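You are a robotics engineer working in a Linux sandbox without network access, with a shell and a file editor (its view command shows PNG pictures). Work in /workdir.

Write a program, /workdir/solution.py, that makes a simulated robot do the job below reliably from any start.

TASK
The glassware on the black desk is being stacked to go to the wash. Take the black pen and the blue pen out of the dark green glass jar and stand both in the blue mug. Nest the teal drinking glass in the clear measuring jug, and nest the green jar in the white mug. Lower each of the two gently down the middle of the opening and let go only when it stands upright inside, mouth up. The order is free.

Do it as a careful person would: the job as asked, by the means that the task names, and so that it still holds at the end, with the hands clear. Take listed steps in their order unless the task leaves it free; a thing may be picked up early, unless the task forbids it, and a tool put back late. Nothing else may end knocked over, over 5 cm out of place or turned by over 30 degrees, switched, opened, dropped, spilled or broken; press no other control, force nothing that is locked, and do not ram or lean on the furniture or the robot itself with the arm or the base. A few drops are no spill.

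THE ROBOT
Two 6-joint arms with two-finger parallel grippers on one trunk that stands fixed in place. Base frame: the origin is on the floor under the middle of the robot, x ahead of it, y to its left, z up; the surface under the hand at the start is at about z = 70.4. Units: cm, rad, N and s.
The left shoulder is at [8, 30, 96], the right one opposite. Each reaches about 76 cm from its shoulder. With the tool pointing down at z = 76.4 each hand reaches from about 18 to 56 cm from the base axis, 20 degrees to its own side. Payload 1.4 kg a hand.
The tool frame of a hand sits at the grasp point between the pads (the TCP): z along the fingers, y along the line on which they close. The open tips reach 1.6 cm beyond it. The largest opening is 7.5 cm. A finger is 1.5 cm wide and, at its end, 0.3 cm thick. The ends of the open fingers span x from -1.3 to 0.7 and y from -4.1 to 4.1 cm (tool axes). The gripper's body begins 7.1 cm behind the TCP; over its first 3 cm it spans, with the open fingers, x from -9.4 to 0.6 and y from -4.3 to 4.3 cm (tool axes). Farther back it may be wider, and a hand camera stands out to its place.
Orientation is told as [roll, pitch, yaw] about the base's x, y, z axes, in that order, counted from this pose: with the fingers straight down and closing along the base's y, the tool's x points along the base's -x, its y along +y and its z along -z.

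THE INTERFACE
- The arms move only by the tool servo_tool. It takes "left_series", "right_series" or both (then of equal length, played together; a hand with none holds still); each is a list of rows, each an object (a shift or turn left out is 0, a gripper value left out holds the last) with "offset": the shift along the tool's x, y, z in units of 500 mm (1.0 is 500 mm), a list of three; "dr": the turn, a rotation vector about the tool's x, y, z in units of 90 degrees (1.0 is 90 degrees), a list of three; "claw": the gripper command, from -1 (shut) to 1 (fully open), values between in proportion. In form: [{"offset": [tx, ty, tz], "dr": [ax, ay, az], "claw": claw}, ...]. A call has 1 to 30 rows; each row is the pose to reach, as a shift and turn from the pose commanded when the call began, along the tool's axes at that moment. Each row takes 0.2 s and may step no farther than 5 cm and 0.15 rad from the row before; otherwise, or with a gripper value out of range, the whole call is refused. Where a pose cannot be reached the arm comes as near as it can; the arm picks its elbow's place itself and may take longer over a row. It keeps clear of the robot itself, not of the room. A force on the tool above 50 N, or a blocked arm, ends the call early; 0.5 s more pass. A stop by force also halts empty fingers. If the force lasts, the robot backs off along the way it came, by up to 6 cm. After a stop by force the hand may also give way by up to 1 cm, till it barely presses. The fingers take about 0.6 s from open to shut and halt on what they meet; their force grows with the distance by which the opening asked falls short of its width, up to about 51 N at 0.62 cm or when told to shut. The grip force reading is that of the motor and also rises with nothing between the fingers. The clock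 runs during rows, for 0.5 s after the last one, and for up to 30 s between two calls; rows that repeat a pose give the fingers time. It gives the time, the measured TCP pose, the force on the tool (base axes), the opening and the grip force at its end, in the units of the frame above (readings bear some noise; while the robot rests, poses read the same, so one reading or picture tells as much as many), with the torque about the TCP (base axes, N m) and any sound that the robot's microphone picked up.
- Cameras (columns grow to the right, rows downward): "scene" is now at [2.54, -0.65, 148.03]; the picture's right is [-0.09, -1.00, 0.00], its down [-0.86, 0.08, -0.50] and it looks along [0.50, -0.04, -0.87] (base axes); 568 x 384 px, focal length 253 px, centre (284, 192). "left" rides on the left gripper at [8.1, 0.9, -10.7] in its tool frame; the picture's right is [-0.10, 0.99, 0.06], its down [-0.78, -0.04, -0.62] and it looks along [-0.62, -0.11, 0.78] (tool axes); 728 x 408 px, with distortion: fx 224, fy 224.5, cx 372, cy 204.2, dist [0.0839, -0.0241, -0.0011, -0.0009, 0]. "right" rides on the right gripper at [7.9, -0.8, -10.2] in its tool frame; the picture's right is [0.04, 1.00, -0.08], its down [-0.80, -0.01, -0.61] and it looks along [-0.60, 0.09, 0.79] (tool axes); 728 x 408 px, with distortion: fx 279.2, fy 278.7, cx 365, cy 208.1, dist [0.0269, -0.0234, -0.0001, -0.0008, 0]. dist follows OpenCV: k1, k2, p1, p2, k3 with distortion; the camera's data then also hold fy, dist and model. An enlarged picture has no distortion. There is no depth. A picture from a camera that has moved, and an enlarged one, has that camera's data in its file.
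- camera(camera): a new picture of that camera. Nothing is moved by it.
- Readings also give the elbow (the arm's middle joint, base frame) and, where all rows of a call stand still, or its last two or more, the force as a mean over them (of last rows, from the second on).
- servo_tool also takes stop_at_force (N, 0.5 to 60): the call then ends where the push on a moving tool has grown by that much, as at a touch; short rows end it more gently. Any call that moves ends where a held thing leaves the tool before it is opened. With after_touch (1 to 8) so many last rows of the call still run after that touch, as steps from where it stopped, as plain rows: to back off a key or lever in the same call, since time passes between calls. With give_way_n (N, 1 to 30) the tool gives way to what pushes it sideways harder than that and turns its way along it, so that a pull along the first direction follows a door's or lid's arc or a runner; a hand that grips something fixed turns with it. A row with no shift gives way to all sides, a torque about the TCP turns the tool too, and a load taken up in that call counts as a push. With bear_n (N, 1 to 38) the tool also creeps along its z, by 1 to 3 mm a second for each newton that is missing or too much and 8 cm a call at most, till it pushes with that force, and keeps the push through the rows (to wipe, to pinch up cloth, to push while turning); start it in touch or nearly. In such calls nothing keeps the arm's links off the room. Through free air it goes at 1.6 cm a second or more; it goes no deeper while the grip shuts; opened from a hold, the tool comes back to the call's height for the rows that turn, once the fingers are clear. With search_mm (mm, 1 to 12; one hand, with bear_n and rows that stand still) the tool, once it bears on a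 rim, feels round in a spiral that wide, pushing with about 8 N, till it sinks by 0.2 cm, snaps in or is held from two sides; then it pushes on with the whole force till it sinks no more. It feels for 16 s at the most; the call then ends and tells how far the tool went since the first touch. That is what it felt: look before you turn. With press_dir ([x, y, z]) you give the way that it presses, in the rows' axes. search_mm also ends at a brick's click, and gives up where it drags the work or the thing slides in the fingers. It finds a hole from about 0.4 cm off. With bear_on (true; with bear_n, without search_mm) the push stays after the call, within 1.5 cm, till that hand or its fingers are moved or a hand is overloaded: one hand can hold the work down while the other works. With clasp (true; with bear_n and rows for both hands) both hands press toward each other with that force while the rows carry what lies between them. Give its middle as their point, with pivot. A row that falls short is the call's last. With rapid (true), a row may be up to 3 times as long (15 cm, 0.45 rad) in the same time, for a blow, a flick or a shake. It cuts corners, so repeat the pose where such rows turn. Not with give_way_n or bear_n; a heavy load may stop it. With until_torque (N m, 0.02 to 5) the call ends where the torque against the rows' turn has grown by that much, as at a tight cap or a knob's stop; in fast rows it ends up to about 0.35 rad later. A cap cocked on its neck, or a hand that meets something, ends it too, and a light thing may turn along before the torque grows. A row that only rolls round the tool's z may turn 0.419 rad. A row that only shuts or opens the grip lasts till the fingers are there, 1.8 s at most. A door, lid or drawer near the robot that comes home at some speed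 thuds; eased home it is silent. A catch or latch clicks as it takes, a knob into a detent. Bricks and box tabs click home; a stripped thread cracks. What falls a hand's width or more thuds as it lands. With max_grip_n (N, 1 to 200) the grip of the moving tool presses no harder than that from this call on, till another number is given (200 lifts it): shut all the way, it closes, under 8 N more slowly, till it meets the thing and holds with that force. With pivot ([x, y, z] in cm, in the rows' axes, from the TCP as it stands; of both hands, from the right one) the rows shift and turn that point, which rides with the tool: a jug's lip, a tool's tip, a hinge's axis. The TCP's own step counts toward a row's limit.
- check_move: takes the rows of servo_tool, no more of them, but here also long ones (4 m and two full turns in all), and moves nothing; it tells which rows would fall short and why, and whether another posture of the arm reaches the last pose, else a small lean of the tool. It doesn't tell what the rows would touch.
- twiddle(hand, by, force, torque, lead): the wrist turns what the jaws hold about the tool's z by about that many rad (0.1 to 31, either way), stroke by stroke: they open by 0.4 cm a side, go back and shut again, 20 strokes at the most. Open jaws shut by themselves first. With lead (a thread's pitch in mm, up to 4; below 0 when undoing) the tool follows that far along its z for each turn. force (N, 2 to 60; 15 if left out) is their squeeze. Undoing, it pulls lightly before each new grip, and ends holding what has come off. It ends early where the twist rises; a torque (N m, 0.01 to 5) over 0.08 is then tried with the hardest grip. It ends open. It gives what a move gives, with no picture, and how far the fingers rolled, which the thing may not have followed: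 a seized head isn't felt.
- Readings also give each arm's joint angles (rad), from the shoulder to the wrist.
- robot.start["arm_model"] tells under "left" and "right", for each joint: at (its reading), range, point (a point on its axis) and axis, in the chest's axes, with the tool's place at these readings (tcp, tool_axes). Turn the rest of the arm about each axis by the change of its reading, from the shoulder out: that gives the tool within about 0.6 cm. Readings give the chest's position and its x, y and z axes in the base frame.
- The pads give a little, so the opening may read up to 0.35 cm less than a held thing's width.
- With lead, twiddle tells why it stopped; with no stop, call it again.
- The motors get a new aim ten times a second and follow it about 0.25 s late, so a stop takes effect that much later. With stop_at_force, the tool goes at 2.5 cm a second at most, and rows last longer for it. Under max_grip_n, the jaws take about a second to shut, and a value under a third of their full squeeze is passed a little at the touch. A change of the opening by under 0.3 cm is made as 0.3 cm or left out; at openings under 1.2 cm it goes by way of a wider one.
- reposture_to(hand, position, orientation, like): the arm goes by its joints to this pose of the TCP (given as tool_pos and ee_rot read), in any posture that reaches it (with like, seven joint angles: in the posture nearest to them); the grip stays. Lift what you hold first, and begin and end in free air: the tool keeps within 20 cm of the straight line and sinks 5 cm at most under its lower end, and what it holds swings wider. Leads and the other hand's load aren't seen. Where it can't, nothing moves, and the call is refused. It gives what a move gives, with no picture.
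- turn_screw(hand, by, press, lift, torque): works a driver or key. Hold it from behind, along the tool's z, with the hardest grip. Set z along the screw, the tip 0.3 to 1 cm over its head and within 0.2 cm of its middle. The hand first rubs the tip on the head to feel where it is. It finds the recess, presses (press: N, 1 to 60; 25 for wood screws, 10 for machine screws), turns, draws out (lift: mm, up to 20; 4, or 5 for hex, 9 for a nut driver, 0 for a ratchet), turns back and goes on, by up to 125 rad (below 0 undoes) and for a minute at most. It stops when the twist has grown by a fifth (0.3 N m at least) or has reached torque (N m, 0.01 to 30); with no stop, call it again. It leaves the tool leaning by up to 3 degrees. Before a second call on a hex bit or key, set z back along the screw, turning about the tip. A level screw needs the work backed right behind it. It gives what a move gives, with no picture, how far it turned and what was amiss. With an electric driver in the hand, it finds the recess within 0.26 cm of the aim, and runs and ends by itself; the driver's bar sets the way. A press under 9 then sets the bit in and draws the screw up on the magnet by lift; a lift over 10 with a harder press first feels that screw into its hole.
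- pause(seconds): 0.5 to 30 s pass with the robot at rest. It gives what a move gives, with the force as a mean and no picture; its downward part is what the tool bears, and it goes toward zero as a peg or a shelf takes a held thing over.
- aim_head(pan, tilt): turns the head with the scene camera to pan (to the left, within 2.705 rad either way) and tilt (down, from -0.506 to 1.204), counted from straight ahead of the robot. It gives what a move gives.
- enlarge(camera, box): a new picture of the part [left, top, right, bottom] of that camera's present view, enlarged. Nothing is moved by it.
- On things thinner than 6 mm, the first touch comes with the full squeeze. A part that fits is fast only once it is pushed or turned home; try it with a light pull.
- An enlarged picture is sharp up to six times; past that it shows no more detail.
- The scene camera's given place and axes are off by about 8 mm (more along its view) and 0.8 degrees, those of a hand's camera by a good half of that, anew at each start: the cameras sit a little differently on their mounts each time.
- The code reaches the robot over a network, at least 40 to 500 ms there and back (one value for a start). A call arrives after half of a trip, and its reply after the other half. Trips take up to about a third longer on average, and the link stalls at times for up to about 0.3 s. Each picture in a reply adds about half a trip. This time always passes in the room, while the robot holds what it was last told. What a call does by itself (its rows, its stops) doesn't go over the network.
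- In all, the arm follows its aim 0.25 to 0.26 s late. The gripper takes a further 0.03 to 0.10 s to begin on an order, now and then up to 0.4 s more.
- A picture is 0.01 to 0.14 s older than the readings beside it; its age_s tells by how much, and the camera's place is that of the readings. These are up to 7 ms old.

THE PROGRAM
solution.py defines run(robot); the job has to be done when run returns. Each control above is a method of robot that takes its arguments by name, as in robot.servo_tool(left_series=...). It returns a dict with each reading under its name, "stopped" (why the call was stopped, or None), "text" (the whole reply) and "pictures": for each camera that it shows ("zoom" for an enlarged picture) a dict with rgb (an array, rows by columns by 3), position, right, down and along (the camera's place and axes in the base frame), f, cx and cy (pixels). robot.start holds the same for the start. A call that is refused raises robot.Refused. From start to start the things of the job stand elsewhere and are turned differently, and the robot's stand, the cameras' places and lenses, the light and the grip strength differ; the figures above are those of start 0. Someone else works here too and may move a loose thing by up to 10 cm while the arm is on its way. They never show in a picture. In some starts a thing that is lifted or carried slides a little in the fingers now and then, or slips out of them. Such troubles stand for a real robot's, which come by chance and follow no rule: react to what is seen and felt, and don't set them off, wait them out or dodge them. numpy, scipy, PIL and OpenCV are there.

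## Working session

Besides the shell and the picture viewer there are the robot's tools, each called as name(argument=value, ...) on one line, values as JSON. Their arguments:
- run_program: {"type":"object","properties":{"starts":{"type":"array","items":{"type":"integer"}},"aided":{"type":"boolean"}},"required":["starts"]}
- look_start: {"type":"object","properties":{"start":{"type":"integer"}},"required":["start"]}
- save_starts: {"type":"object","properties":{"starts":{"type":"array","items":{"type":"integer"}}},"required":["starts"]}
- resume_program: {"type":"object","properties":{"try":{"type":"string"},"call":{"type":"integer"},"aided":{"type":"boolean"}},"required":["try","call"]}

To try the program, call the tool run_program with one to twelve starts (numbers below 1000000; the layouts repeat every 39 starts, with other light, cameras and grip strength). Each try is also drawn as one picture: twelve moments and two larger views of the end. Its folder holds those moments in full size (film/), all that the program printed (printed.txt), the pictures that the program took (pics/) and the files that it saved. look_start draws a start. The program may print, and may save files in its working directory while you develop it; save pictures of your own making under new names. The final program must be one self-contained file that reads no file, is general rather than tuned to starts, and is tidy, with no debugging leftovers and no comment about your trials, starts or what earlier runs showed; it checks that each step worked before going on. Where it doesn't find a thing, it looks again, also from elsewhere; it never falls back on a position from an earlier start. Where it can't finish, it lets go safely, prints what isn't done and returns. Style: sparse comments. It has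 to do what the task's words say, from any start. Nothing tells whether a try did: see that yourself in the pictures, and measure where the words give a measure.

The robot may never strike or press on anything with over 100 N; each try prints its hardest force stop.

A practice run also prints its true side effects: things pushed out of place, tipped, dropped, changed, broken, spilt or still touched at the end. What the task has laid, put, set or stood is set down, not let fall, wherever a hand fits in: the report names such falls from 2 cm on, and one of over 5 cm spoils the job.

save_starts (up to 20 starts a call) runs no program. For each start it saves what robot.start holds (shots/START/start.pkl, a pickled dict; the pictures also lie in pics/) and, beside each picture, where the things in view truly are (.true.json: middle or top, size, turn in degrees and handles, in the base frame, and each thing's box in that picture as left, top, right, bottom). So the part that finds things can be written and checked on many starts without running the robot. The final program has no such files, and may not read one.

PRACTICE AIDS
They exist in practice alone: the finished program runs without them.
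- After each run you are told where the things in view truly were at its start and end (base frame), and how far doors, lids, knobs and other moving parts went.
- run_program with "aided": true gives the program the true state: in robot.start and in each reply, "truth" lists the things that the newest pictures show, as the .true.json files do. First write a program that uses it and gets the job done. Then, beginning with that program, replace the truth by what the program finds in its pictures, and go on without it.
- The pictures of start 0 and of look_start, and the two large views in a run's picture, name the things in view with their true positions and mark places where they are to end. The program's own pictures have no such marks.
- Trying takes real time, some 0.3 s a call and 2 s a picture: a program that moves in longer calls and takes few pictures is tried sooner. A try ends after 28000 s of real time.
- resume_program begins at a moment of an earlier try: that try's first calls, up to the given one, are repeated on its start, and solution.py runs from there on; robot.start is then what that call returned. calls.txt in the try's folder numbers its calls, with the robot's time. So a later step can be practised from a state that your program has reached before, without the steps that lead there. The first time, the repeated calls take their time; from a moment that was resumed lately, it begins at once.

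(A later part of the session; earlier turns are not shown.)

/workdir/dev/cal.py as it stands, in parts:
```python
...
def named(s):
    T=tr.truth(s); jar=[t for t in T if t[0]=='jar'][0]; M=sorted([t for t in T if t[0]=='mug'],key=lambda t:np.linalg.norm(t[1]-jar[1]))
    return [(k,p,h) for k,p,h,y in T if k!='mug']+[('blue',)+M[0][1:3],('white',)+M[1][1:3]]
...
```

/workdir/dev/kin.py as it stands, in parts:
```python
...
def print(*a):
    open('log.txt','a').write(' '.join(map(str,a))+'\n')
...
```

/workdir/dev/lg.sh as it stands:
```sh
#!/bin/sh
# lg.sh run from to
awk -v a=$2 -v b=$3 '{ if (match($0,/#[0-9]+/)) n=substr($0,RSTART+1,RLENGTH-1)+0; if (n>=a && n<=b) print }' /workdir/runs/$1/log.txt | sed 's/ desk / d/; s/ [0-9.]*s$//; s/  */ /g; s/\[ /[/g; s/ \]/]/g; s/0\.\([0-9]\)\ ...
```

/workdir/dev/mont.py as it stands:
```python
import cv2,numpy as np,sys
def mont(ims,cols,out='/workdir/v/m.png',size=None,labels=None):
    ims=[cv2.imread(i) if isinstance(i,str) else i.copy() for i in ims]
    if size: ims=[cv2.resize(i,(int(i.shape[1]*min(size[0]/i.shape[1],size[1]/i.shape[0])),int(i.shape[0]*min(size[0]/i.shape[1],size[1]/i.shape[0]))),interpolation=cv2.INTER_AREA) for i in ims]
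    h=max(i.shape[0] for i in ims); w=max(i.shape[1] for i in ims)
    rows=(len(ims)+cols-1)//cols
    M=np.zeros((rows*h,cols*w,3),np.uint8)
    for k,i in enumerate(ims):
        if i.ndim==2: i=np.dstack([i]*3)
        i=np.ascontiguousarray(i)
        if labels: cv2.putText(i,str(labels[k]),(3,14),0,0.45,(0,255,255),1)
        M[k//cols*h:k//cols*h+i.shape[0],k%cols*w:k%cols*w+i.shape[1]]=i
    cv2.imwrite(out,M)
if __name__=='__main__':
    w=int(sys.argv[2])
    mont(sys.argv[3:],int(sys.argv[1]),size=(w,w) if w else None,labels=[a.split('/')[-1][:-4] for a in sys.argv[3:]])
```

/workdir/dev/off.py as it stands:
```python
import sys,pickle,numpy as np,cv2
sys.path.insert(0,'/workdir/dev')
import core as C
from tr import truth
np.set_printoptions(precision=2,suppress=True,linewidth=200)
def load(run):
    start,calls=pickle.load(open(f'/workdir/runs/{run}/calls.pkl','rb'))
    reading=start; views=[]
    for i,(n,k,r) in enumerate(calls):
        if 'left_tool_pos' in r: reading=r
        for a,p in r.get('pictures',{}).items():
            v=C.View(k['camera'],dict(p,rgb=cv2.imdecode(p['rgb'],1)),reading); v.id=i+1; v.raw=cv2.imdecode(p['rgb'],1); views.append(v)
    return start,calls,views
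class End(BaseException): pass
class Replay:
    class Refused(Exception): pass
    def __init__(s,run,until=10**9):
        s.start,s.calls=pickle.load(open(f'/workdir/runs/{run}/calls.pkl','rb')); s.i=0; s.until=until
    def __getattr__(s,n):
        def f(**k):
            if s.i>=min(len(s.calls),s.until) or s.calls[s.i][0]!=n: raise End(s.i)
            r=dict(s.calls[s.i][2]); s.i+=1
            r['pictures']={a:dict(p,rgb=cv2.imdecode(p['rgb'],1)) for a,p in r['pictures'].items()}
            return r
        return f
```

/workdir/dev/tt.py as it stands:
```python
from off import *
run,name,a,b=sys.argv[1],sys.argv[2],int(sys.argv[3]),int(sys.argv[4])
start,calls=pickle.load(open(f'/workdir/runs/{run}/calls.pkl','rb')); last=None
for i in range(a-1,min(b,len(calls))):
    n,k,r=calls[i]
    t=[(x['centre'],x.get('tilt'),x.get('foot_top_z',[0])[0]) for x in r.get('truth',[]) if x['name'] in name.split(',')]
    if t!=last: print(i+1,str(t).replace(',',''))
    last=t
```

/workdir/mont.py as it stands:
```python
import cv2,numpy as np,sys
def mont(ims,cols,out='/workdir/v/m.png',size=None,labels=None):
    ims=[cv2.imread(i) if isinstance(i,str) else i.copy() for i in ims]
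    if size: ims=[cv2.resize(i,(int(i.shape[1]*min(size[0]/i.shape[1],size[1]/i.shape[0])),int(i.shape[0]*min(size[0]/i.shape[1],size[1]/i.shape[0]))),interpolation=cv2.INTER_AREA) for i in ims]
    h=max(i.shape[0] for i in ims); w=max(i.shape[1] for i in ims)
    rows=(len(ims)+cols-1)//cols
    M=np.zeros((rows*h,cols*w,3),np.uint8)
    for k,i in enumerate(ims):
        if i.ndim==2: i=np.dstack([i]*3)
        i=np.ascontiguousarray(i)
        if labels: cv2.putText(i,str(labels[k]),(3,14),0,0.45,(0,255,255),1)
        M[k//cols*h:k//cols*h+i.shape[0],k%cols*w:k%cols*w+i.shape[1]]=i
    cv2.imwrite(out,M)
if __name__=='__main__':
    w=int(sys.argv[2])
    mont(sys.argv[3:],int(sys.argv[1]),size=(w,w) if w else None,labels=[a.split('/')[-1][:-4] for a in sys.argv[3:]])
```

run_program(starts=[2,25,6,16], aided=true)

```text
start 2: the program ran to its end; ended at 552 s after 413 calls; force stops 0; side effects: pen jar tipped; pen jar was dropped, not set down; picture: runs/015_start2/film.png
truly, at the start (base frame, cm): pen middle [61.3, 8.7, 75.9], turned -124.0 degrees; mug middle [47.8, 14.5, 72.5], turned 7.0 degrees; pen middle [58.9, 8.8, 75.9], turned 32.0 degrees; drinking glass middle [41.2, -25.2, 74.3], turned -153.0 degrees; measuring jug middle [40.7, -5.8, 75.0], turned 91.0 degrees; pen jar middle [59.3, 8.6, 73.7], turned -113.0 degrees; mug middle [35.2, 18.0, 72.5], turned 84.0 degrees; synthesizer high b key middle [43.5, 31.2, 77.7], turned to -0.0 degrees (shut 0.0, open 4.0); synthesizer high a key middle [43.4, 33.4, 77.7], turned to -0.0 degrees (shut 0.0, open 4.0); synthesizer high a sharp key middle [47.4, 32.4, 78.6], turned to -0.0 degrees (shut 0.0, open 4.0); synthesizer high g key middle [43.4, 35.6, 77.7], turned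 to -0.0 degrees (shut 0.0, open 4.0); synthesizer high g sharp key middle [47.4, 34.6, 78.6], turned to -0.0 degrees (shut 0.0, open 4.0); synthesizer high f key middle [43.4, 37.8, 77.7], turned to -0.0 degrees (shut 0.0, open 4.0); synthesizer high f sharp key middle [47.4, 36.8, 78.6], turned to -0.0 degrees (shut 0.0, open 4.0); synthesizer power switch middle [58.1, 31.6, 85.9], turned to -0.0 degrees (shut 0.0, open 50.0); synthesizer volume knob middle [54.2, 34.2, 82.2], turned to 0.0 degrees (shut 0.0, open 270.0)
truly, at the end (base frame, cm): pen middle [43.9, 15.1, 75.5], turned -124.0 degrees; mug middle [47.8, 14.5, 72.5], turned 7.0 degrees; pen middle [46.0, 11.8, 75.6], turned 38.0 degrees; drinking glass middle [40.9, -7.1, 74.6], turned -120.0 degrees; measuring jug middle [40.7, -5.8, 75.0], turned 91.0 degrees; pen jar middle [61.1, 1.0, 71.2], turned -161.0 degrees; mug middle [35.2, 18.0, 72.5], turned 84.0 degrees; synthesizer high b key middle [43.5, 31.2, 77.7], turned to -0.0 degrees (shut 0.0, open 4.0); synthesizer high a key middle [43.4, 33.4, 77.7], turned to -0.0 degrees (shut 0.0, open 4.0); synthesizer high g key middle [43.4, 35.6, 77.7], turned to -0.0 degrees (shut 0.0, open 4.0); synthesizer high a sharp key middle [47.4, 32.4, 78.6], turned to -0.0 degrees (shut 0.0, open 4.0); synthesizer high f key middle [43.4, 37.8, 77.7], turned to -0.0 degrees (shut 0.0, open 4.0); synthesizer high g sharp key middle [47.4, 34.6, 78.6], turned to -0.0 degrees (shut 0.0, open 4.0); synthesizer high e key middle [43.3, 40.0, 77.7], turned to -0.0 degrees (shut 0.0, open 4.0); synthesizer high f sharp key middle [47.4, 36.8, 78.6], turned to -0.0 degrees (shut 0.0, open 4.0); synthesizer high d key middle [43.3, 42.2, 77.7], turned to -0.0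 degrees (shut 0.0, open 4.0)
truly, parts that move: synthesizer high b key turns from 0 (shut) to 4 (open) degrees: -0 at the start, -0 to -0 on the way, -0 at the end; synthesizer high a key turns from 0 (shut) to 4 (open) degrees: -0 at the start, -0 to -0 on the way, -0 at the end; synthesizer high a sharp key turns from 0 (shut) to 4 (open) degrees: -0 at the start, -0 to -0 on the way, -0 at the end; synthesizer high g key turns from 0 (shut) to 4 (open) degrees: -0 at the start, -0 to -0 on the way, -0 at the end; synthesizer high g sharp key turns from 0 (shut) to 4 (open) degrees: -0 at the start, -0 to -0 on the way, -0 at the end; synthesizer high f key turns from 0 (shut) to 4 (open) degrees: -0 at the start, -0 to -0 on the way, -0 at the end; synthesizer high f sharp key turns from 0 (shut) to 4 (open) degrees: -0 at the start, -0 to -0 on the way, -0 at the end; synthesizer power switch turns from 0 (shut) to 50 (open) degrees: -0 at the start, -0 to -0 on the way, -0 at the end
ft the tool; the commanded pose is now the measured one
!! #91 stopped stopped in row 11 (right hand): the held thing left the tool; the commanded pose is now the measured one
!! #91 heard: thud
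>> #91 stopped in row 11 (right hand): the held thing left the tool; the commanded pose is now the measured one
!! #308 stopped stopped in row 8 (left hand): the held thing left the tool; the commanded pose is now the measured one
!! #308 heard: thud
>> #308 stopped in row 8 (left hand): the held thing left the tool; the commanded pose is now the measured one
>> #335 lost sight of the green jar
>> #361 lost sight of the green jar
>> #387 lost sight of the green jar
>> #413 lost sight of the green jar

start 25: the program ran to its end; ended at 439 s after 331 calls; force stops 0; side effects: none; picture: runs/015_start25/film.png
truly, at the start (base frame, cm): pen middle [68.2, 15.3, 86.3], turned -8.0 degrees; mug middle [53.7, 16.3, 82.6], turned -177.0 degrees; pen middle [71.1, 13.5, 86.3], turned -110.0 degrees; drinking glass middle [50.0, -20.7, 84.6], turned -90.0 degrees; measuring jug middle [35.1, -7.8, 85.3], turned 104.0 degrees; pen jar middle [69.9, 15.0, 83.9], turned 170.0 degrees; mug middle [33.2, 15.5, 82.6], turned 64.0 degrees; synthesizer high b key middle [39.1, 32.5, 88.6], turned to -0.0 degrees (shut 0.0, open 4.0); synthesizer high a key middle [38.8, 35.0, 88.6], turned to -0.0 degrees (shut 0.0, open 4.0); synthesizer high a sharp key middle [43.4, 34.2, 89.6], turned to -0.0 degrees (shut 0.0, open 4.0); synthesizer high g sharp key middle [43.2, 36.6, 89.6], turned to -0.0 degrees (shut 0.0, open 4.0); synthesizer high g key middle [38.6, 37.5, 88.6], turned to -0.0 degrees (shut 0.0, open 4.0); synthesizer high f sharp key middle [43.0, 39.1, 89.6], turned to -0.0 degrees (shut 0.0, open 4.0); synthesizer high f key middle [38.4, 40.0, 88.6], turned to -0.0 degrees (shut 0.0, open 4.0); note pad middle [54.2, -33.7, 78.3],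 turned -112.0 degrees; synthesizer volume knob middle [50.9, 36.8, 93.7], turned to 0.0 degrees (shut 0.0, open 270.0)
truly, at the end (base frame, cm): pen middle [55.9, 14.8, 85.1], turned -22.0 degrees; mug middle [53.8, 16.3, 82.6], turned -177.0 degrees; pen middle [54.2, 16.6, 85.0], turned -124.0 degrees; drinking glass middle [35.5, -9.4, 85.0], turned -64.0 degrees; measuring jug middle [35.2, -7.8, 85.3], turned 104.0 degrees; pen jar middle [32.6, 13.7, 84.6], turned 163.0 degrees; mug middle [33.4, 15.3, 82.6], turned 65.0 degrees; synthesizer high b key middle [39.1, 32.5, 88.6], turned to -0.0 degrees (shut 0.0, open 4.0); synthesizer high a key middle [38.8, 35.0, 88.6], turned to -0.0 degrees (shut 0.0, open 4.0); synthesizer high g key middle [38.6, 37.5, 88.6], turned to -0.0 degrees (shut 0.0, open 4.0); synthesizer high a sharp key middle [43.4, 34.2, 89.6], turned to -0.0 degrees (shut 0.0, open 4.0); synthesizer high f key middle [38.4, 40.0, 88.6], turned to -0.0 degrees (shut 0.0, open 4.0); synthesizer high g sharp key middle [43.2, 36.6, 89.6], turned to -0.0 degrees (shut 0.0, open 4.0); synthesizer high e key middle [38.1, 42.5, 88.6], turned to -0.0 degrees (shut 0.0, open 4.0); synthesizer high f sharp key middle [43.0, 39.1, 89.6], turned to -0.0 degrees (shut 0.0, open 4.0); synthesizer high d key middle [37.9, 45.0, 88.6], turned to -0.0 degrees (shut 0.0, open 4.0)
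truly, parts that move: synthesizer high b key turns from 0 (shut) to 4 (open) degrees: -0 at the start, -0 to -0 on the way, -0 at the end; synthesizer high a key turns from 0 (shut) to 4 (open) degrees: -0 at the start, -0 to -0 on the way, -0 at the end; synthesizer high a sharp key turns from 0 (shut) to 4 (open) degrees: -0 at the start, -0 to -0 on the way, -0 at the end; synthesizer high g sharp key turns from 0 (shut) to 4 (open) degrees: -0 at the start, -0 to -0 on the way, -0 at the end; synthesizer high g key turns from 0 (shut) to 4 (open) degrees: -0 at the start, -0 to -0 on the way, -0 at the end; synthesizer high f sharp key turns from 0 (shut) to 4 (open) degrees: -0 at the start, -0 to -0 on the way, -0 at the end; synthesizer high f key turns from 0 (shut) to 4 (open) degrees: -0 at the start, -0 to -0 on the way, -0 at the end; synthesizer volume knob turns from 0 (shut) to 270 (open) degrees: 0 at the start, 0 to 0 on the way, 0 at the end
>> #52 the teal glass has been moved
>> #152 the black pen has moved

start 6: the program ran to its end; ended at 430 s after 326 calls; force stops 0; side effects: none; picture: runs/015_start6/film.png
truly, at the start (base frame, cm): pen middle [76.8, 23.8, 86.9], turned 160.0 degrees; mug middle [58.7, 20.1, 82.9], turned -111.0 degrees; pen middle [78.5, 26.6, 86.9], turned 68.0 degrees; drinking glass middle [49.7, -16.6, 84.3], turned -15.0 degrees; measuring jug middle [46.1, 3.0, 85.1], turned 95.0 degrees; pen jar middle [78.6, 24.3, 84.3], turned -99.0 degrees; mug middle [40.6, 26.0, 82.9], turned 83.0 degrees; computer mouse middle [52.2, -33.5, 79.5], turned -59.0 degrees; synthesizer high b key middle [46.2, 45.4, 88.5], turned to -0.0 degrees (shut 0.0, open 4.0); synthesizer high a key middle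 [46.0, 47.9, 88.5], turned to -0.0 degrees (shut 0.0, open 4.0); synthesizer high a sharp key middle [50.6, 47.1, 89.5], turned to -0.0 degrees (shut 0.0, open 4.0); synthesizer high g key middle [45.8, 50.4, 88.5], turned to -0.0 degrees (shut 0.0, open 4.0); synthesizer high g sharp key middle [50.4, 49.6, 89.5], turned to -0.0 degrees (shut 0.0, open 4.0); synthesizer high f key middle [45.5, 52.9, 88.5], turned to -0.0 degrees (shut 0.0, open 4.0); synthesizer high f sharp key middle [50.2, 52.1, 89.5], turned to -0.0 degrees (shut 0.0, open 4.0); studio rack phantom switch middle [42.7, 51.6, 75.3], turned to -0.0 degrees (shut 0.0, open 50.0)
truly, at the end (base frame, cm): pen middle [62.0, 20.2, 86.7], turned 154.0 degrees; mug middle [58.7, 20.1, 82.9], turned -111.0 degrees; pen middle [58.9, 20.7, 85.5], turned 36.0 degrees; drinking glass middle [46.9, 2.0, 84.7], turned -8.0 degrees; measuring jug middle [46.1, 3.0, 85.1], turned 95.0 degrees; pen jar middle [40.6, 23.9, 85.0], turned -105.0 degrees; mug middle [40.8, 25.9, 82.9], turned 84.0 degrees; synthesizer high b key middle [46.2, 45.4, 88.5], turned to -0.0 degrees (shut 0.0, open 4.0); synthesizer high a key middle [46.0, 47.9, 88.5], turned to -0.0 degrees (shut 0.0, open 4.0); synthesizer high g key middle [45.8, 50.4, 88.5], turned to -0.0 degrees (shut 0.0, open 4.0); synthesizer high a sharp key middle [50.6, 47.1, 89.5], turned to -0.0 degrees (shut 0.0, open 4.0); synthesizer high f key middle [45.5, 52.9, 88.5], turned to -0.0 degrees (shut 0.0, open 4.0); synthesizer high g sharp key middle [50.4, 49.6, 89.5], turned to -0.0 degrees (shut 0.0, open 4.0); synthesizer high e key middle [45.3, 55.4, 88.5], turned to -0.0 degrees (shut 0.0, open 4.0); synthesizer high f sharp key middle [50.2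, 52.1, 89.5], turned to -0.0 degrees (shut 0.0, open 4.0); synthesizer high d key middle [45.1, 57.9, 88.5], turned to -0.0 degrees (shut 0.0, open 4.0)
truly, parts that move: synthesizer high b key turns from 0 (shut) to 4 (open) degrees: -0 at the start, -0 to -0 on the way, -0 at the end; synthesizer high a key turns from 0 (shut) to 4 (open) degrees: -0 at the start, -0 to -0 on the way, -0 at the end; synthesizer high a sharp key turns from 0 (shut) to 4 (open) degrees: -0 at the start, -0 to -0 on the way, -0 at the end; synthesizer high g key turns from 0 (shut) to 4 (open) degrees: -0 at the start, -0 to -0 on the way, -0 at the end; synthesizer high g sharp key turns from 0 (shut) to 4 (open) degrees: -0 at the start, -0 to -0 on the way, -0 at the end; synthesizer high f key turns from 0 (shut) to 4 (open) degrees: -0 at the start, -0 to -0 on the way, -0 at the end; synthesizer high f sharp key turns from 0 (shut) to 4 (open) degrees: -0 at the start, -0 to -0 on the way, -0 at the end; studio rack phantom switch turns from 0 (shut) to 50 (open) degrees: -0 at the start, -0 to -0 on the way, -0 at the end
>> #146 the fingers met something over the black pen
>> #156 the blue pen has moved

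start 16: the program ran to its end; ended at 225 s after 169 calls; force stops 0; side effects: desk pen1 is still touched; picture: runs/015_start16/film.png
truly, at the start (base frame, cm): pen middle [45.2, 67.2, 86.7], turned 1.0 degrees; mug middle [46.5, 54.1, 83.0], turned 36.0 degrees; pen middle [43.3, 70.6, 86.7], turned -36.0 degrees; drinking glass middle [65.1, 34.8, 85.5], turned -132.0 degrees; measuring jug middle [54.8, 25.9, 86.3], turned 147.0 degrees; pen jar middle [43.9, 68.7, 84.3], turned 21.0 degrees; mug middle [31.4, 50.8, 83.0], turned 139.0 degrees; synthesizer high b key middle [23.0, 63.2, 89.2], turned to -0.0 degrees (shut 0.0, open 4.0); synthesizer high a key middle [21.1, 64.8, 89.2], turned to -0.0 degrees (shut 0.0, open 4.0); synthesizer high g key middle [19.2, 66.5, 89.2], turned to -0.0 degrees (shut 0.0, open 4.0); synthesizer high f key middle [17.3, 68.1, 89.2], turned to -0.0 degrees (shut 0.0, open 4.0); synthesizer high a sharp key middle [25.0, 67.5, 90.2], turned to -0.0 degrees (shut 0.0, open 4.0); synthesizer high e key middle [15.4, 69.8, 89.2], turned to -0.0 degrees (shut 0.0, open 4.0); synthesizer high g sharp key middle [23.1, 69.1, 90.2], turned to -0.0 degrees (shut 0.0, open 4.0); synthesizer high f sharp key middle [21.2, 70.7, 90.2], turned to -0.0 degrees (shut 0.0, open 4.0); synthesizer high d key middle [13.5, 71.4, 89.2], turned to -0.0 degrees (shut 0.0, open 4.0)
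truly, at the end (base frame, cm): pen middle [45.3, 67.3, 86.7], turned 2.0 degrees; mug middle [46.5, 54.1, 83.0], turned 36.0 degrees; pen middle [43.3, 70.6, 86.7], turned -36.0 degrees; drinking glass middle [56.5, 24.8, 85.9], turned -127.0 degrees; measuring jug middle [54.7, 26.0, 86.3], turned 146.0 degrees; pen jar middle [43.9, 68.7, 84.3], turned 21.0 degrees; mug middle [31.4, 50.8, 83.0], turned 139.0 degrees; synthesizer power switch middle [33.8, 75.9, 98.5], turned to -0.0 degrees (shut 0.0, open 50.0); synthesizer volume knob middle [28.6, 74.6, 94.4], turned to 0.0 degrees (shut 0.0, open 270.0); synthesizer high a sharp key middle [25.0, 67.5, 90.2], turned to -0.0 degrees (shut 0.0, open 4.0); synthesizer tempo knob middle [31.6, 79.4, 98.8], turned to 0.0 degrees (shut 0.0, open 270.0); synthesizer high g sharp key middle [23.1, 69.1, 90.2], turned to -0.0 degrees (shut 0.0, open 4.0); synthesizer high b key middle [23.0, 63.2, 89.2], turned to -0.0 degrees (shut 0.0, open 4.0); synthesizer high a key middle [21.1, 64.8, 89.2], turned to -0.0 degrees (shut 0.0, open 4.0); synthesizer high f sharp key middle [21.2, 70.7, 90.2], turned to -0.0 degrees (shut 0.0, open 4.0); synthesizer release knob middle [23.7, 78.8, 94.4], turned to 0.0 degrees (shut 0.0, open 270.0)
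truly, parts that move: synthesizer high b key turns from 0 (shut) to 4 (open) degrees: -0 at the start, -0 to -0 on the way, -0 at the end; synthesizer high a key turns from 0 (shut) to 4 (open) degrees: -0 at the start, -0 to -0 on the way, -0 at the end; synthesizer high g key turns from 0 (shut) to 4 (open) degrees: -0 at the start, -0 to -0 on the way, -0 at the end; synthesizer high f key turns from 0 (shut) to 4 (open) degrees: -0 at the start, -0 to -0 on the way, -0 at the end; synthesizer high a sharp key turns from 0 (shut) to 4 (open) degrees: -0 at the start, -0 to -0 on the way, -0 at the end; synthesizer high e key turns from 0 (shut) to 4 (open) degrees: -0 at the start, -0 to -0 on the way, -0 at the end; synthesizer high g sharp key turns from 0 (shut) to 4 (open) degrees: -0 at the start, -0 to -0 on the way, -0 at the end; synthesizer high f sharp key turns from 0 (shut) to 4 (open) degrees: -0 at the start, -0 to -0 on the way, -0 at the end
>> #121 the black pen has moved
>> #131 the blue pen has moved
>> #140 the blue pen has moved
>> #148 the black pen has moved
>> #169 the fingers missed the black pen
```

```bash
cd /workdir/dev; sh lg.sh 015_start2 70 100 | grep -v -e nudge -e 'obs #'; echo; sh lg.sh 015_start2 278 312 | grep -v -e nudge -e 'obs #'; python3 tt.py 015_start2 'drinking glass' 70 100;  python3 tt.py 015_start2 'pen jar' 285 312
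```

```text
 settled #71 right [-0.16 0.03 -0.05] [-0. -0. 0.2] F [-2.2, -1.0, 2.2]
 settled #75 right [-0.11 -0.03 -0.02] [0. 0.3 0.1] F [0.1, -1.0, 2.2]
 . #76 descend [0.02 0.04 -0.02] [0.23 -0.01 0.47] [0.3, 0.1, 2.0]
 . #77 descend [0.02 0.05 -0.05] [0.24 0.05 0.43] [-0.2, 0.2, 0.9]
 . #78 descend [-0.14 0.02 -0.11] [0.1 0.05 0.34] [-2.7, -0.5, 0.9]
 settled #79 right [0.06 0.03 0.08] [0. -0.2 0.1] F [-1.4, 0.7, -0.8]
 grip #80 right 0 -> 0.53 11.7
 grip #81 right 0 -> 0.53 11.3
 grip #82 right 0 -> 0.5 51.8
 . #87 held glass [-0.94 -14.51 3.03] [1.24 1.24 -0.] [-0.32 0.32 0.19 0.03 0.01 12.43] 0.5
 route right [40. -25. 83.] [41. -30. 90.] [41. -17. 101.] [42. -10. 96.] head 0.58 pitch 0.35
!! #91 stopped stopped in row 11 (right hand): the held thing left the tool; the commanded pose is now the measured one
!! #91 heard: thud
 . #91 resync [0.69 12.93 0.38] [-0. 0.01 0.16] 0
>> #91 stopped in row 11 (right hand): the held thing left the tool; the commanded pose is now the measured one
 grip #92 right 0 -> 0.0 39.9
 grip #93 right 1.5 -> 1.49 0.1
 route right [41. -23. 97.] [36. -26. 100.] [32. -29. 103.] [27. -32. 106.] head 0.63 pitch 0.50
 . #100 confirm ['glass'] 0 (np.float64(-1.0), ['glass'])
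 . #100 confirm ['glass'] 0.5 (np.float64(-0.967984496124031), ['glass'])
 . #100 confirm ['glass'] 1 (np.float64(-1.005736434108527), ['glass'])

 pen #278 blue pen 0.87 [45.84 13.2 69.13 46.41 9.65 82.58] lean 15 [(12.7, 13), (11.2, 10), (13.4, 15)]
 pen #278 black pen 0.86 [45.63 12.94 69.13 42.16 15.27 82.41] lean 17 [(9.5, 10), (10.4, 10), (9.4, 10)]
 . #286 plan jar left 5.9 0.7 -1
 . #286 plan jar right 9.1 0.85 1
 route left [27. 32. 106.] [41. 22. 97.] [52. 12. 90.] [60. 5. 82.] head 0.16 pitch 0.70
 settled #288 left [-0.07 0.13 0.14] [-0.1 -0.1 -0.2] F [-8.1, 6.0, -0.5]
 settled #293 left [0.02 -0.07 0.2] [-0.2 -0.2 0.] F [-0.1, -0.6, -1.3]
 . #294 descend [0.1 0.04 -0.06] [0.32 0.62 0.27] [6.6, -3.8, 0.4]
 . #295 descend [-0.01 -0.03 0.12] [0.35 0.57 0.51] [-0.3, 0.1, 1.9]
 . #296 descend [-0.02 -0.02 -0.17] [0.33 0.54 0.36] [5.1, -2.4, -0.1]
 settled #296 left [0.02 0.02 0.17] [0.1 0.1 0.] F [5.1, -2.4, -0.1]
 grip #297 left 0 -> 0.78 33.0
 grip #298 left 0 -> 0.78 32.8
 grip #299 left 0 -> 0.78 32.9
 . #304 held jar [23.87 -8.11 2.65] [0.68 -0.36 0.] [-0.39 0.32 -0.01 0.01 -0.01 11.13] 0.78
 route left [60. 5. 82.] [56. 7. 97.] [35. 8. 99.] [34. 14. 90.] head -0.44 pitch 0.69
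!! #308 stopped stopped in row 8 (left hand): the held thing left the tool; the commanded pose is now the measured one
!! #308 heard: thud
 . #308 resync [-22.67 6.82 -3.64] [0. 0.06 -0.43] 0
>> #308 stopped in row 8 (left hand): the held thing left the tool; the commanded pose is now the measured one
 grip #309 left 0 -> 0.0 35.4
 grip #310 left 1.5 -> 1.49 0.2
 route left [57. 6. 94.] [47. 15. 98.] [37. 24. 102.] [27. 32. 106.] head -0.58 pitch 0.50
70 [([40.6 -21.8 74.3] 0 68.1)]
80 [([40.1 -21.6 74.3] 1 68.1)]
82 [([40.1 -21.6 74.3] 2 68.1)]
83 [([39.5 -21.8 74.7] 2 68.5)]
84 [([40.0 -21.7 77.6] 2 71.3)]
85 [([40.1 -21.7 77.7] 2 71.5)]
91 [([41.2 -26.5 74.3] 0 68.1)]
285 [([59.3 8.6 73.7] 0 68.1)]
297 [([58.9 8.8 73.7] 1 68.1)]
300 [([58.5 8.9 73.9] 1 68.3)]
301 [([58.9 8.7 77.2] 1 71.6)]
308 [([61.1 1.0 71.2] 90 66.8)]
```

```bash
cd /workdir/dev; sh lg.sh 015_start16 108 170 | grep -v -e nudge -e 'obs #' -e route -e descend -e settled | head -50; cd ../runs/015_start16/v; ls p*; python3 /workdir/dev/mont.py 1 1800 $(ls p*blue.jpg | head -2) $(ls p*blac.jpg | head -2)
```

```text
 . #112 confirm ['glass', 'jug'] 0 (np.float64(0.6654275092936803), [])
 . #112 confirm ['glass', 'jug'] 0.5 (np.float64(0.6651672862453532), [])
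 . #112 confirm ['glass', 'jug'] 1 (np.float64(0.6388847583643122), [])
 . #117 confirm ['jar'] 0 (np.float64(0.4939759036144578), [])
 . #117 confirm ['jar'] 0.5 (np.float64(0.4456097560975609), [])
 . #117 confirm ['jar'] 1 (np.float64(0.44632911392405067), [])
 pen #115 blue pen 0.73 [42.7 71.73 79.24 42.86 72.02 94.27] lean 1 [(2.0, 6), (6.6, 6), (7.4, 6)]
 pen #115 black pen 0.78 [45.49 69.51 79.24 43.69 66.36 93.83] lean 14 [(0.0, 0), (4.7, 6), (7.8, 6)]
 . #117 plan blue pen left 39.2 [0.96 1.08 1.9 0.13 1.09]
 . #117 plan black pen left 7.8 [0.6 0.76 1.9 0. 0.78]
 . #117 plan blue pen right 51536.6 [-0. 1.48 1.9 0.26 1.26]
 . #117 plan black pen right 33141.4 [-0. 1.48 1.1 0.26 1.54]
 . #121 confirm ['jar'] 0 (np.float64(0.5454545454545454), [])
 . #121 confirm ['jar'] 0.5 (np.float64(0.5222388059701493), [])
 . #121 confirm ['jar'] 1 (np.float64(0.4922388059701493), [])
 pen #119 blue pen 0.60 [43.3 71.76 79.25 42.58 71.89 94.26] lean 3 [(0.0, 0), (1.6, 2), (7.3, 9)]
 pen #119 black pen 0.66 [42.65 69.21 79.25 45.92 71.36 93.76] lean 15 [(0.0, 0), (2.3, 3), (7.6, 8)]
>> #121 the black pen has moved
 . #127 confirm ['jar'] 0 (np.float64(0.5308641975308642), [])
 . #127 confirm ['jar'] 0.5 (np.float64(0.48249999999999993), [])
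 . #127 confirm ['jar'] 1 (np.float64(0.43382716049382714), [])
 pen #125 blue pen 0.81 [42.66 71.66 79.25 42.83 71.95 94.27] lean 1 [(2.7, 6), (7.5, 6), (7.7, 6)]
 pen #125 black pen 0.48 [42.03 70.91 79.25 41.87 71.91 94.24] lean 4 [(2.7, 6), (2.1, 6), (5.9, 6)]
 . #127 plan blue pen left 116.4 [0.6 1.24 1.1 0.26 1.92]
 . #127 plan black pen left 128.8 [0.96 1.24 1.1 0.13 1.88]
 . #127 plan blue pen right 51157.8 [-0. 1.48 1.9 0.26 1.26]
 . #127 plan black pen right 51617.1 [-0. 1.48 1.9 0.26 1.41]
 . #131 confirm ['jar'] 0 (np.float64(0.5), [])
 . #131 confirm ['jar'] 0.5 (np.float64(0.4798039215686274), [])
 . #131 confirm ['jar'] 1 (np.float64(0.46941176470588236), [])
 pen #129 blue pen 0.62 [42.74 71.7 79.25 42.31 70.91 94.25] lean 3 [(0.0, 0), (0.0, 0), (8.1, 9)]
 pen #129 black pen 0.76 [44.84 67.66 79.25 45.47 70.13 94.06] lean 10 [(0.0, 0), (1.9, 3), (9.1, 8)]
>> #131 the blue pen has moved
 . #135 confirm ['jar'] 0 (np.float64(0.5365853658536586), [])
 . #135 confirm ['jar'] 0.5 (np.float64(0.5001204819277109), [])
 . #135 confirm ['jar'] 1 (np.float64(0.46941176470588236), [])
 pen #133 blue pen 0.81 [42.73 71.66 79.25 42.85 71.95 94.27] lean 1 [(2.7, 6), (7.5, 6), (7.6, 6)]
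 pen #133 black pen 0.51 [41.74 70.94 79.25 41.85 71.8 94.25] lean 3 [(2.7, 6), (2.2, 6), (6.2, 6)]
 . #135 plan blue pen left 112.4 [0.6 1.24 1.1 0.26 1.93]
 . #135 plan black pen left 135.6 [0.96 1.24 1.1 0.13 1.87]
 . #135 plan blue pen right 51021.0 [-0. 1.48 1.9 0.26 1.26]
 . #135 plan black pen right 51088.3 [-0. 1.48 1.9 0.26 1.42]
 . #140 confirm ['jar'] 0 (np.float64(-0.5476190476190477), ['jar'])
 . #140 confirm ['jar'] 0.5 (np.float64(0.5499999999999999), [])
 . #140 confirm ['jar'] 1 (np.float64(0.48000000000000004), [])
 pen #138 blue pen 0.63 [42.66 71.5 79.25 42.29 70.77 94.26] lean 3 [(0.0, 0), (0.0, 0), (8.2, 9)]
 pen #138 black pen 0.74 [44.77 67.56 79.25 45.63 70.69 93.93] lean 12 [(0.0, 0), (1.6, 2), (9.2, 8)]
>> #140 the blue pen has moved
 . #144 confirm ['jar'] 0 (np.float64(0.5357142857142857), [])
 . #144 confirm ['jar'] 0.5 (np.float64(0.4938095238095238), [])
p115_blac.jpg
p115_blue.jpg
p119_blac.jpg
p119_blue.jpg
p125_blac.jpg
p125_blue.jpg
p129_blac.jpg
p129_blue.jpg
p133_blac.jpg
p133_blue.jpg
p138_blac.jpg
p138_blue.jpg
p142_blac.jpg
p142_blue.jpg
p146_blac.jpg
p146_blue.jpg
p152_blac.jpg
p152_blue.jpg
p157_blac.jpg
p157_blue.jpg
```

View /workdir/v/m.png

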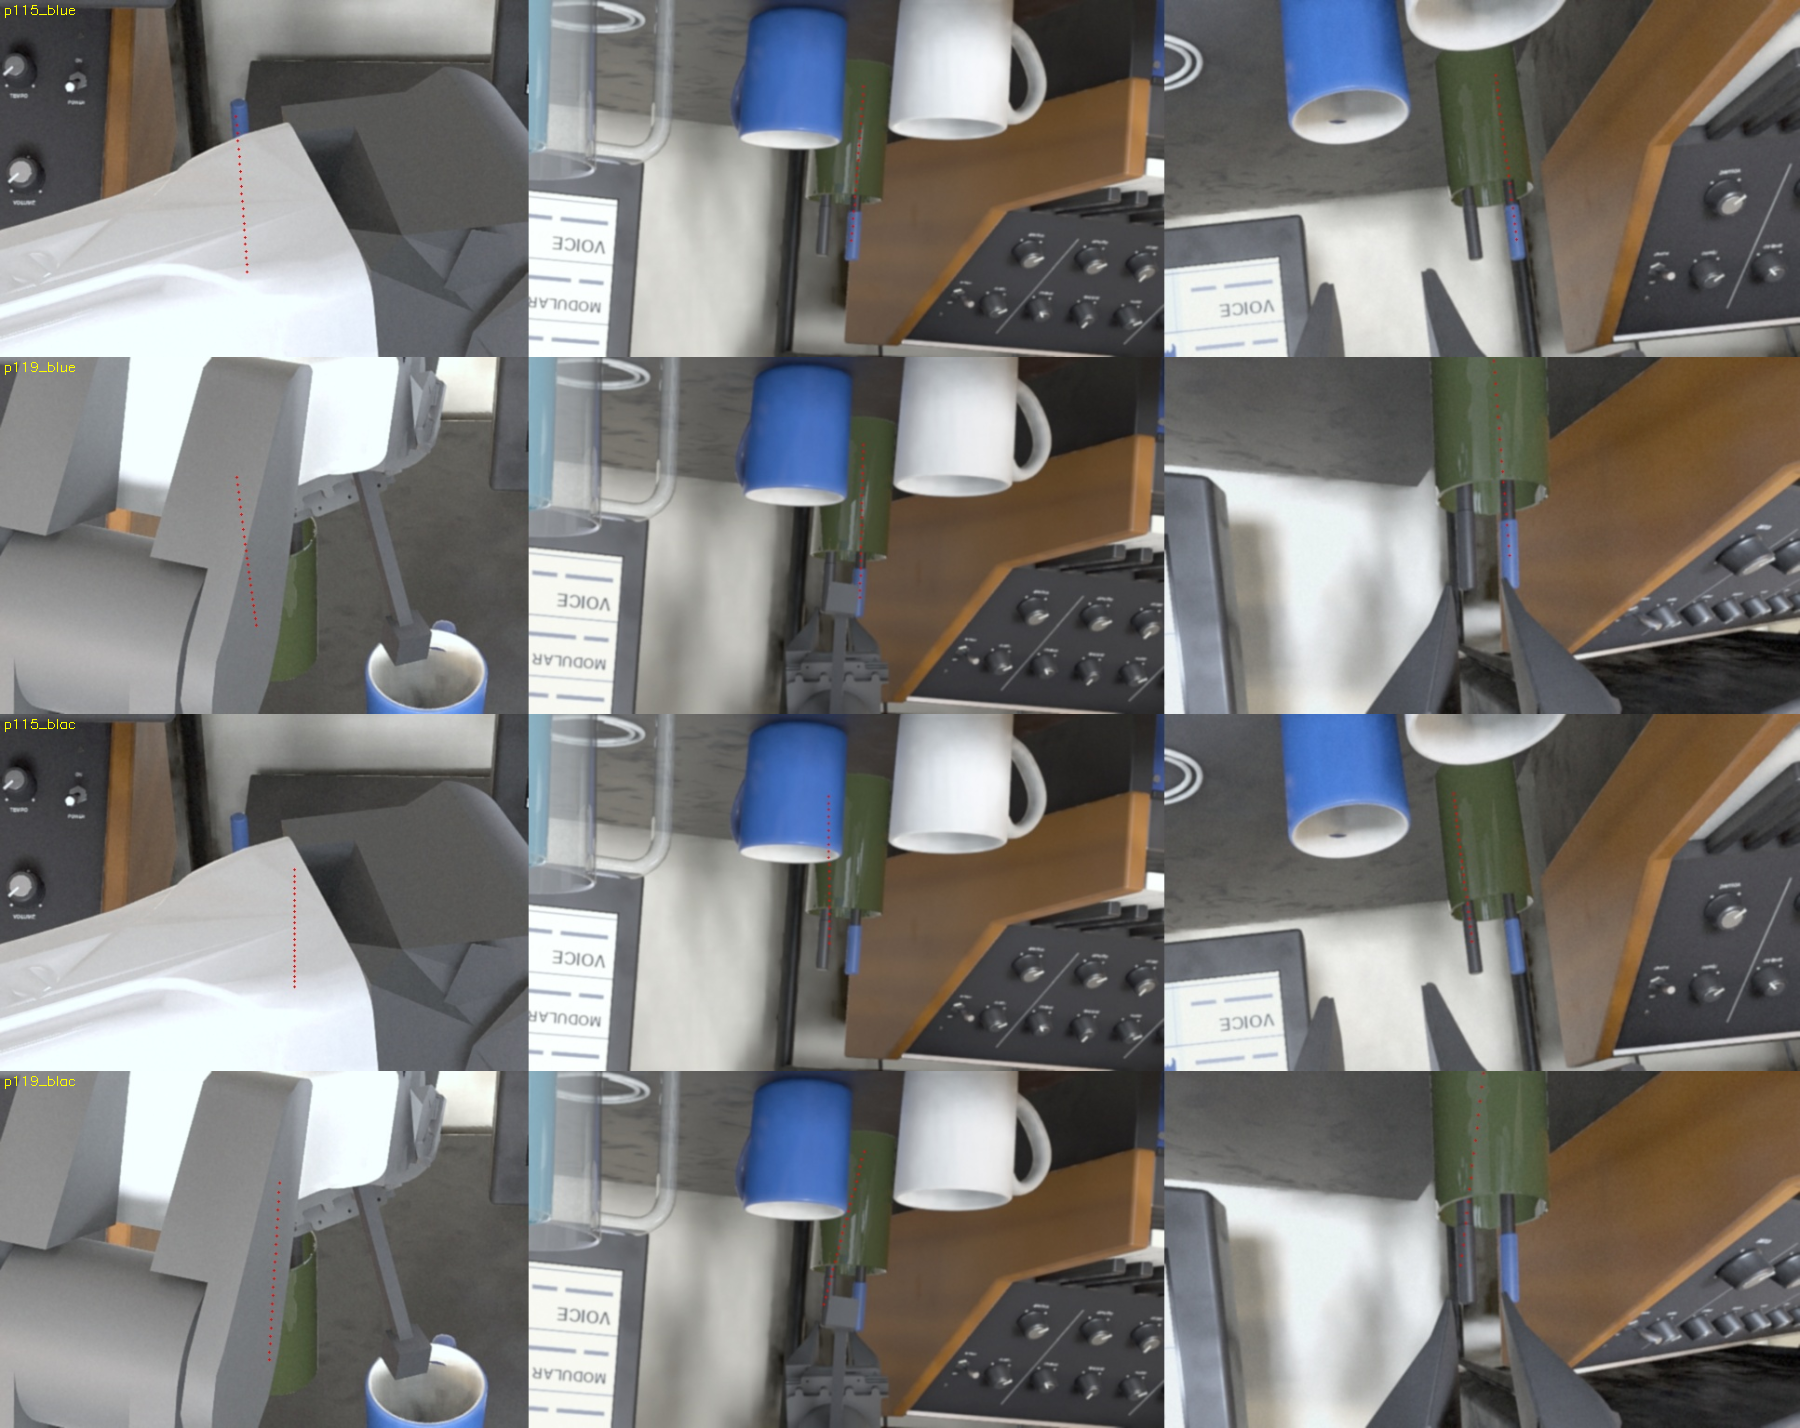

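```bash
cd /workdir/dev; sh lg.sh 015_start16 113 122 | grep 'obs #' | head -20; grep -e SYNTH -e END ../runs/015_start16/log.txt; python3 -c "
from cal import named
print(named(16))"; cd ../runs/015_start16/v;  python3 /workdir/dev/mont.py 2 800 116.jpg 117.jpg 120.jpg 121.jpg; cd /workdir; python3 - <<'EOF'
import json,glob,numpy as np
out=[]
for s in range(39):
    T={}
    for f in glob.glob(f'shots/{s}/**/*.true.json',recursive=True):
        d=json.load(open(f)); d=d if isinstance(d,list) else d.get('things',d)
        for x in d: T[(x['name'],tuple(x['centre']))]=x
    j=[x['size'] for (n,_),x in T.items() if n=='pen jar']; p=[x['size'] for (n,_),x in T.items() if n=='pen']
    if j and p: out.append((s,[round(max(q)/max(j[0]),3) for q in p]))
print(out)
print([x for (n,_),x in T.items() if n=='pen'][0])
EOF
```

```text
 obs #115 scene f1482 jar:.00/11 d78.30
 obs #116 right f1305 glass:.56/9 blue:.79/56 jar:.47/36 white:.76/41 jug:.64/11 d78.32 [-0.5 0. -0.5 0.8 -0.1 0.9]
 obs #117 left f748 blue:.87/39 jar:.69/35 white:1.00/15 d78.34 [-0.3 0.1 0.1 0.3 -0.2 -0.1]
 obs #115 scene f1482 jar:.00/11 d78.30
 obs #116 right f1305 glass:.56/9 blue:.77/56 jar:.47/36 white:.78/41 jug:.82/11 d78.31 [-1. 1.1 -0.8 0.8 -0.1 1.1]
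 obs #117 left f748 blue:.87/39 jar:.65/34 white:1.00/15 d78.32 [-0.7 0. 0.1 0.5 -0.4 0.]
 obs #115 scene f1482 jar:.00/11 d78.30
 obs #116 right f1305 glass:.56/9 blue:.77/56 jar:.52/33 white:.78/41 jug:.82/11 d78.30 [-1.6 2.8 -1.1 0.9 -0.1 0.8]
 obs #117 left f748 blue:.87/39 jar:.68/34 white:1.00/15 d78.31 [-1.2 -0.2 -0.2 0.8 -0.7 -0.1]
 obs #119 scene f1474 blue:.74/23 jar:1.00/8 d78.35
 obs #120 right f1305 glass:.56/9 blue:.82/56 jar:.53/32 white:.76/41 jug:.55/11 d78.34 [-0.5 0.3 -0.6 0.7 -0.2 0.7]
 obs #121 left f327 jar:.44/25 d78.34 [-0. -0. 0. 0. -0. -0.]
 obs #119 scene f1474 blue:.74/23 jar:1.00/8 d78.35
 obs #120 right f1305 glass:.56/9 blue:.84/56 jar:.56/32 white:.78/41 jug:.73/11 d78.35 [-0.6 0.9 -1. 0.8 -0.3 0.6]
 obs #121 left f327 jar:.42/26 d78.35 [-0. -0. 0. 0. -0. -0.]
 obs #119 scene f1474 blue:.74/23 jar:1.00/8 d78.35
 obs #120 right f1305 glass:.56/9 blue:.82/56 jar:.56/32 white:.78/41 jug:.82/11 d78.35 [-0.8 2.1 -1.5 0.9 -0.4 0.4]
 obs #121 left f327 jar:.42/26 d78.35 [-0. -0. 0. 0. -0. -0.]
SYNTH (array([23.54, 63.46, 77.63]), np.float64(0.87)) 0.6s glass[65.58 35.76 77.63 14.65] blue[45.25 54.1  77.63  9.59] jar[43.93 69.85 77.63 12.17] white[32.88 50.58 77.63  9.56] jug[56.72 25.83 77.63 16.28]
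END glass[56.39 25.62 78.75 14.5 ] blue[44.64 53.91 78.27  9.54] jar[43.38 69.69 78.27 12.05] white[32.36 50.43 78.27  9.5 ] jug[56.12 25.93 78.27 16.11] real 362s
[('glass', array([65.1, 34.8, 78.3]), 14.4), ('jug', array([56.18, 25.01, 78.25]), 16.1), ('jar', array([43.9, 68.7, 78.3]), 12.0), ('blue', array([45.07, 53.06, 78.28]), 9.5), ('white', array([32.73, 49.64, 78.28]), 9.5)]
[(0, [1.25, 1.25]), (1, [1.244, 1.244]), (2, [1.243, 1.243]), (3, [1.25, 1.25]), (4, [1.248, 1.248]), (5, [1.248, 1.248]), (6, [1.244, 1.244]), (7, [1.25, 1.25]), (8, [1.252, 1.252]), (10, [1.246, 1.246]), (11, [1.254, 1.254]), (12, [1.25, 1.25]), (13, [1.25, 1.25]), (14, [1.25, 1.25]), (15, [1.246, 1.246]), (16, [1.25, 1.25]), (17, [1.241, 1.241]), (18, [1.246, 1.246]), (19, [1.25, 1.25]), (20, [1.248, 1.248]), (21, [1.25, 1.25]), (22, [1.25, 1.25]), (23, [1.245, 1.245]), (24, [1.248, 1.248]), (25, [1.254, 1.254]), (27, [1.248, 1.248]), (28, [1.25, 1.25]), (29, [1.246, 1.246]), (30, [1.248, 1.248]), (31, [1.25, 1.25]), (32, [1.248, 1.248]), (33, [1.248, 1.248]), (34, [1.244, 1.244]), (35, [1.25, 1.25]), (36, [1.248, 1.248]), (37, [1.248, 1.248]), (38, [1.252, 1.252])]
{'name': 'pen', 'centre': [74.4, 17.6, 77.5], 'size': [0.9, 0.8, 13.4], 'yaw': -113.0, 'tilt': 0, 'foot_top_z': [70.8, 84.1], 'box': [359, 282, 365, 298]}
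```

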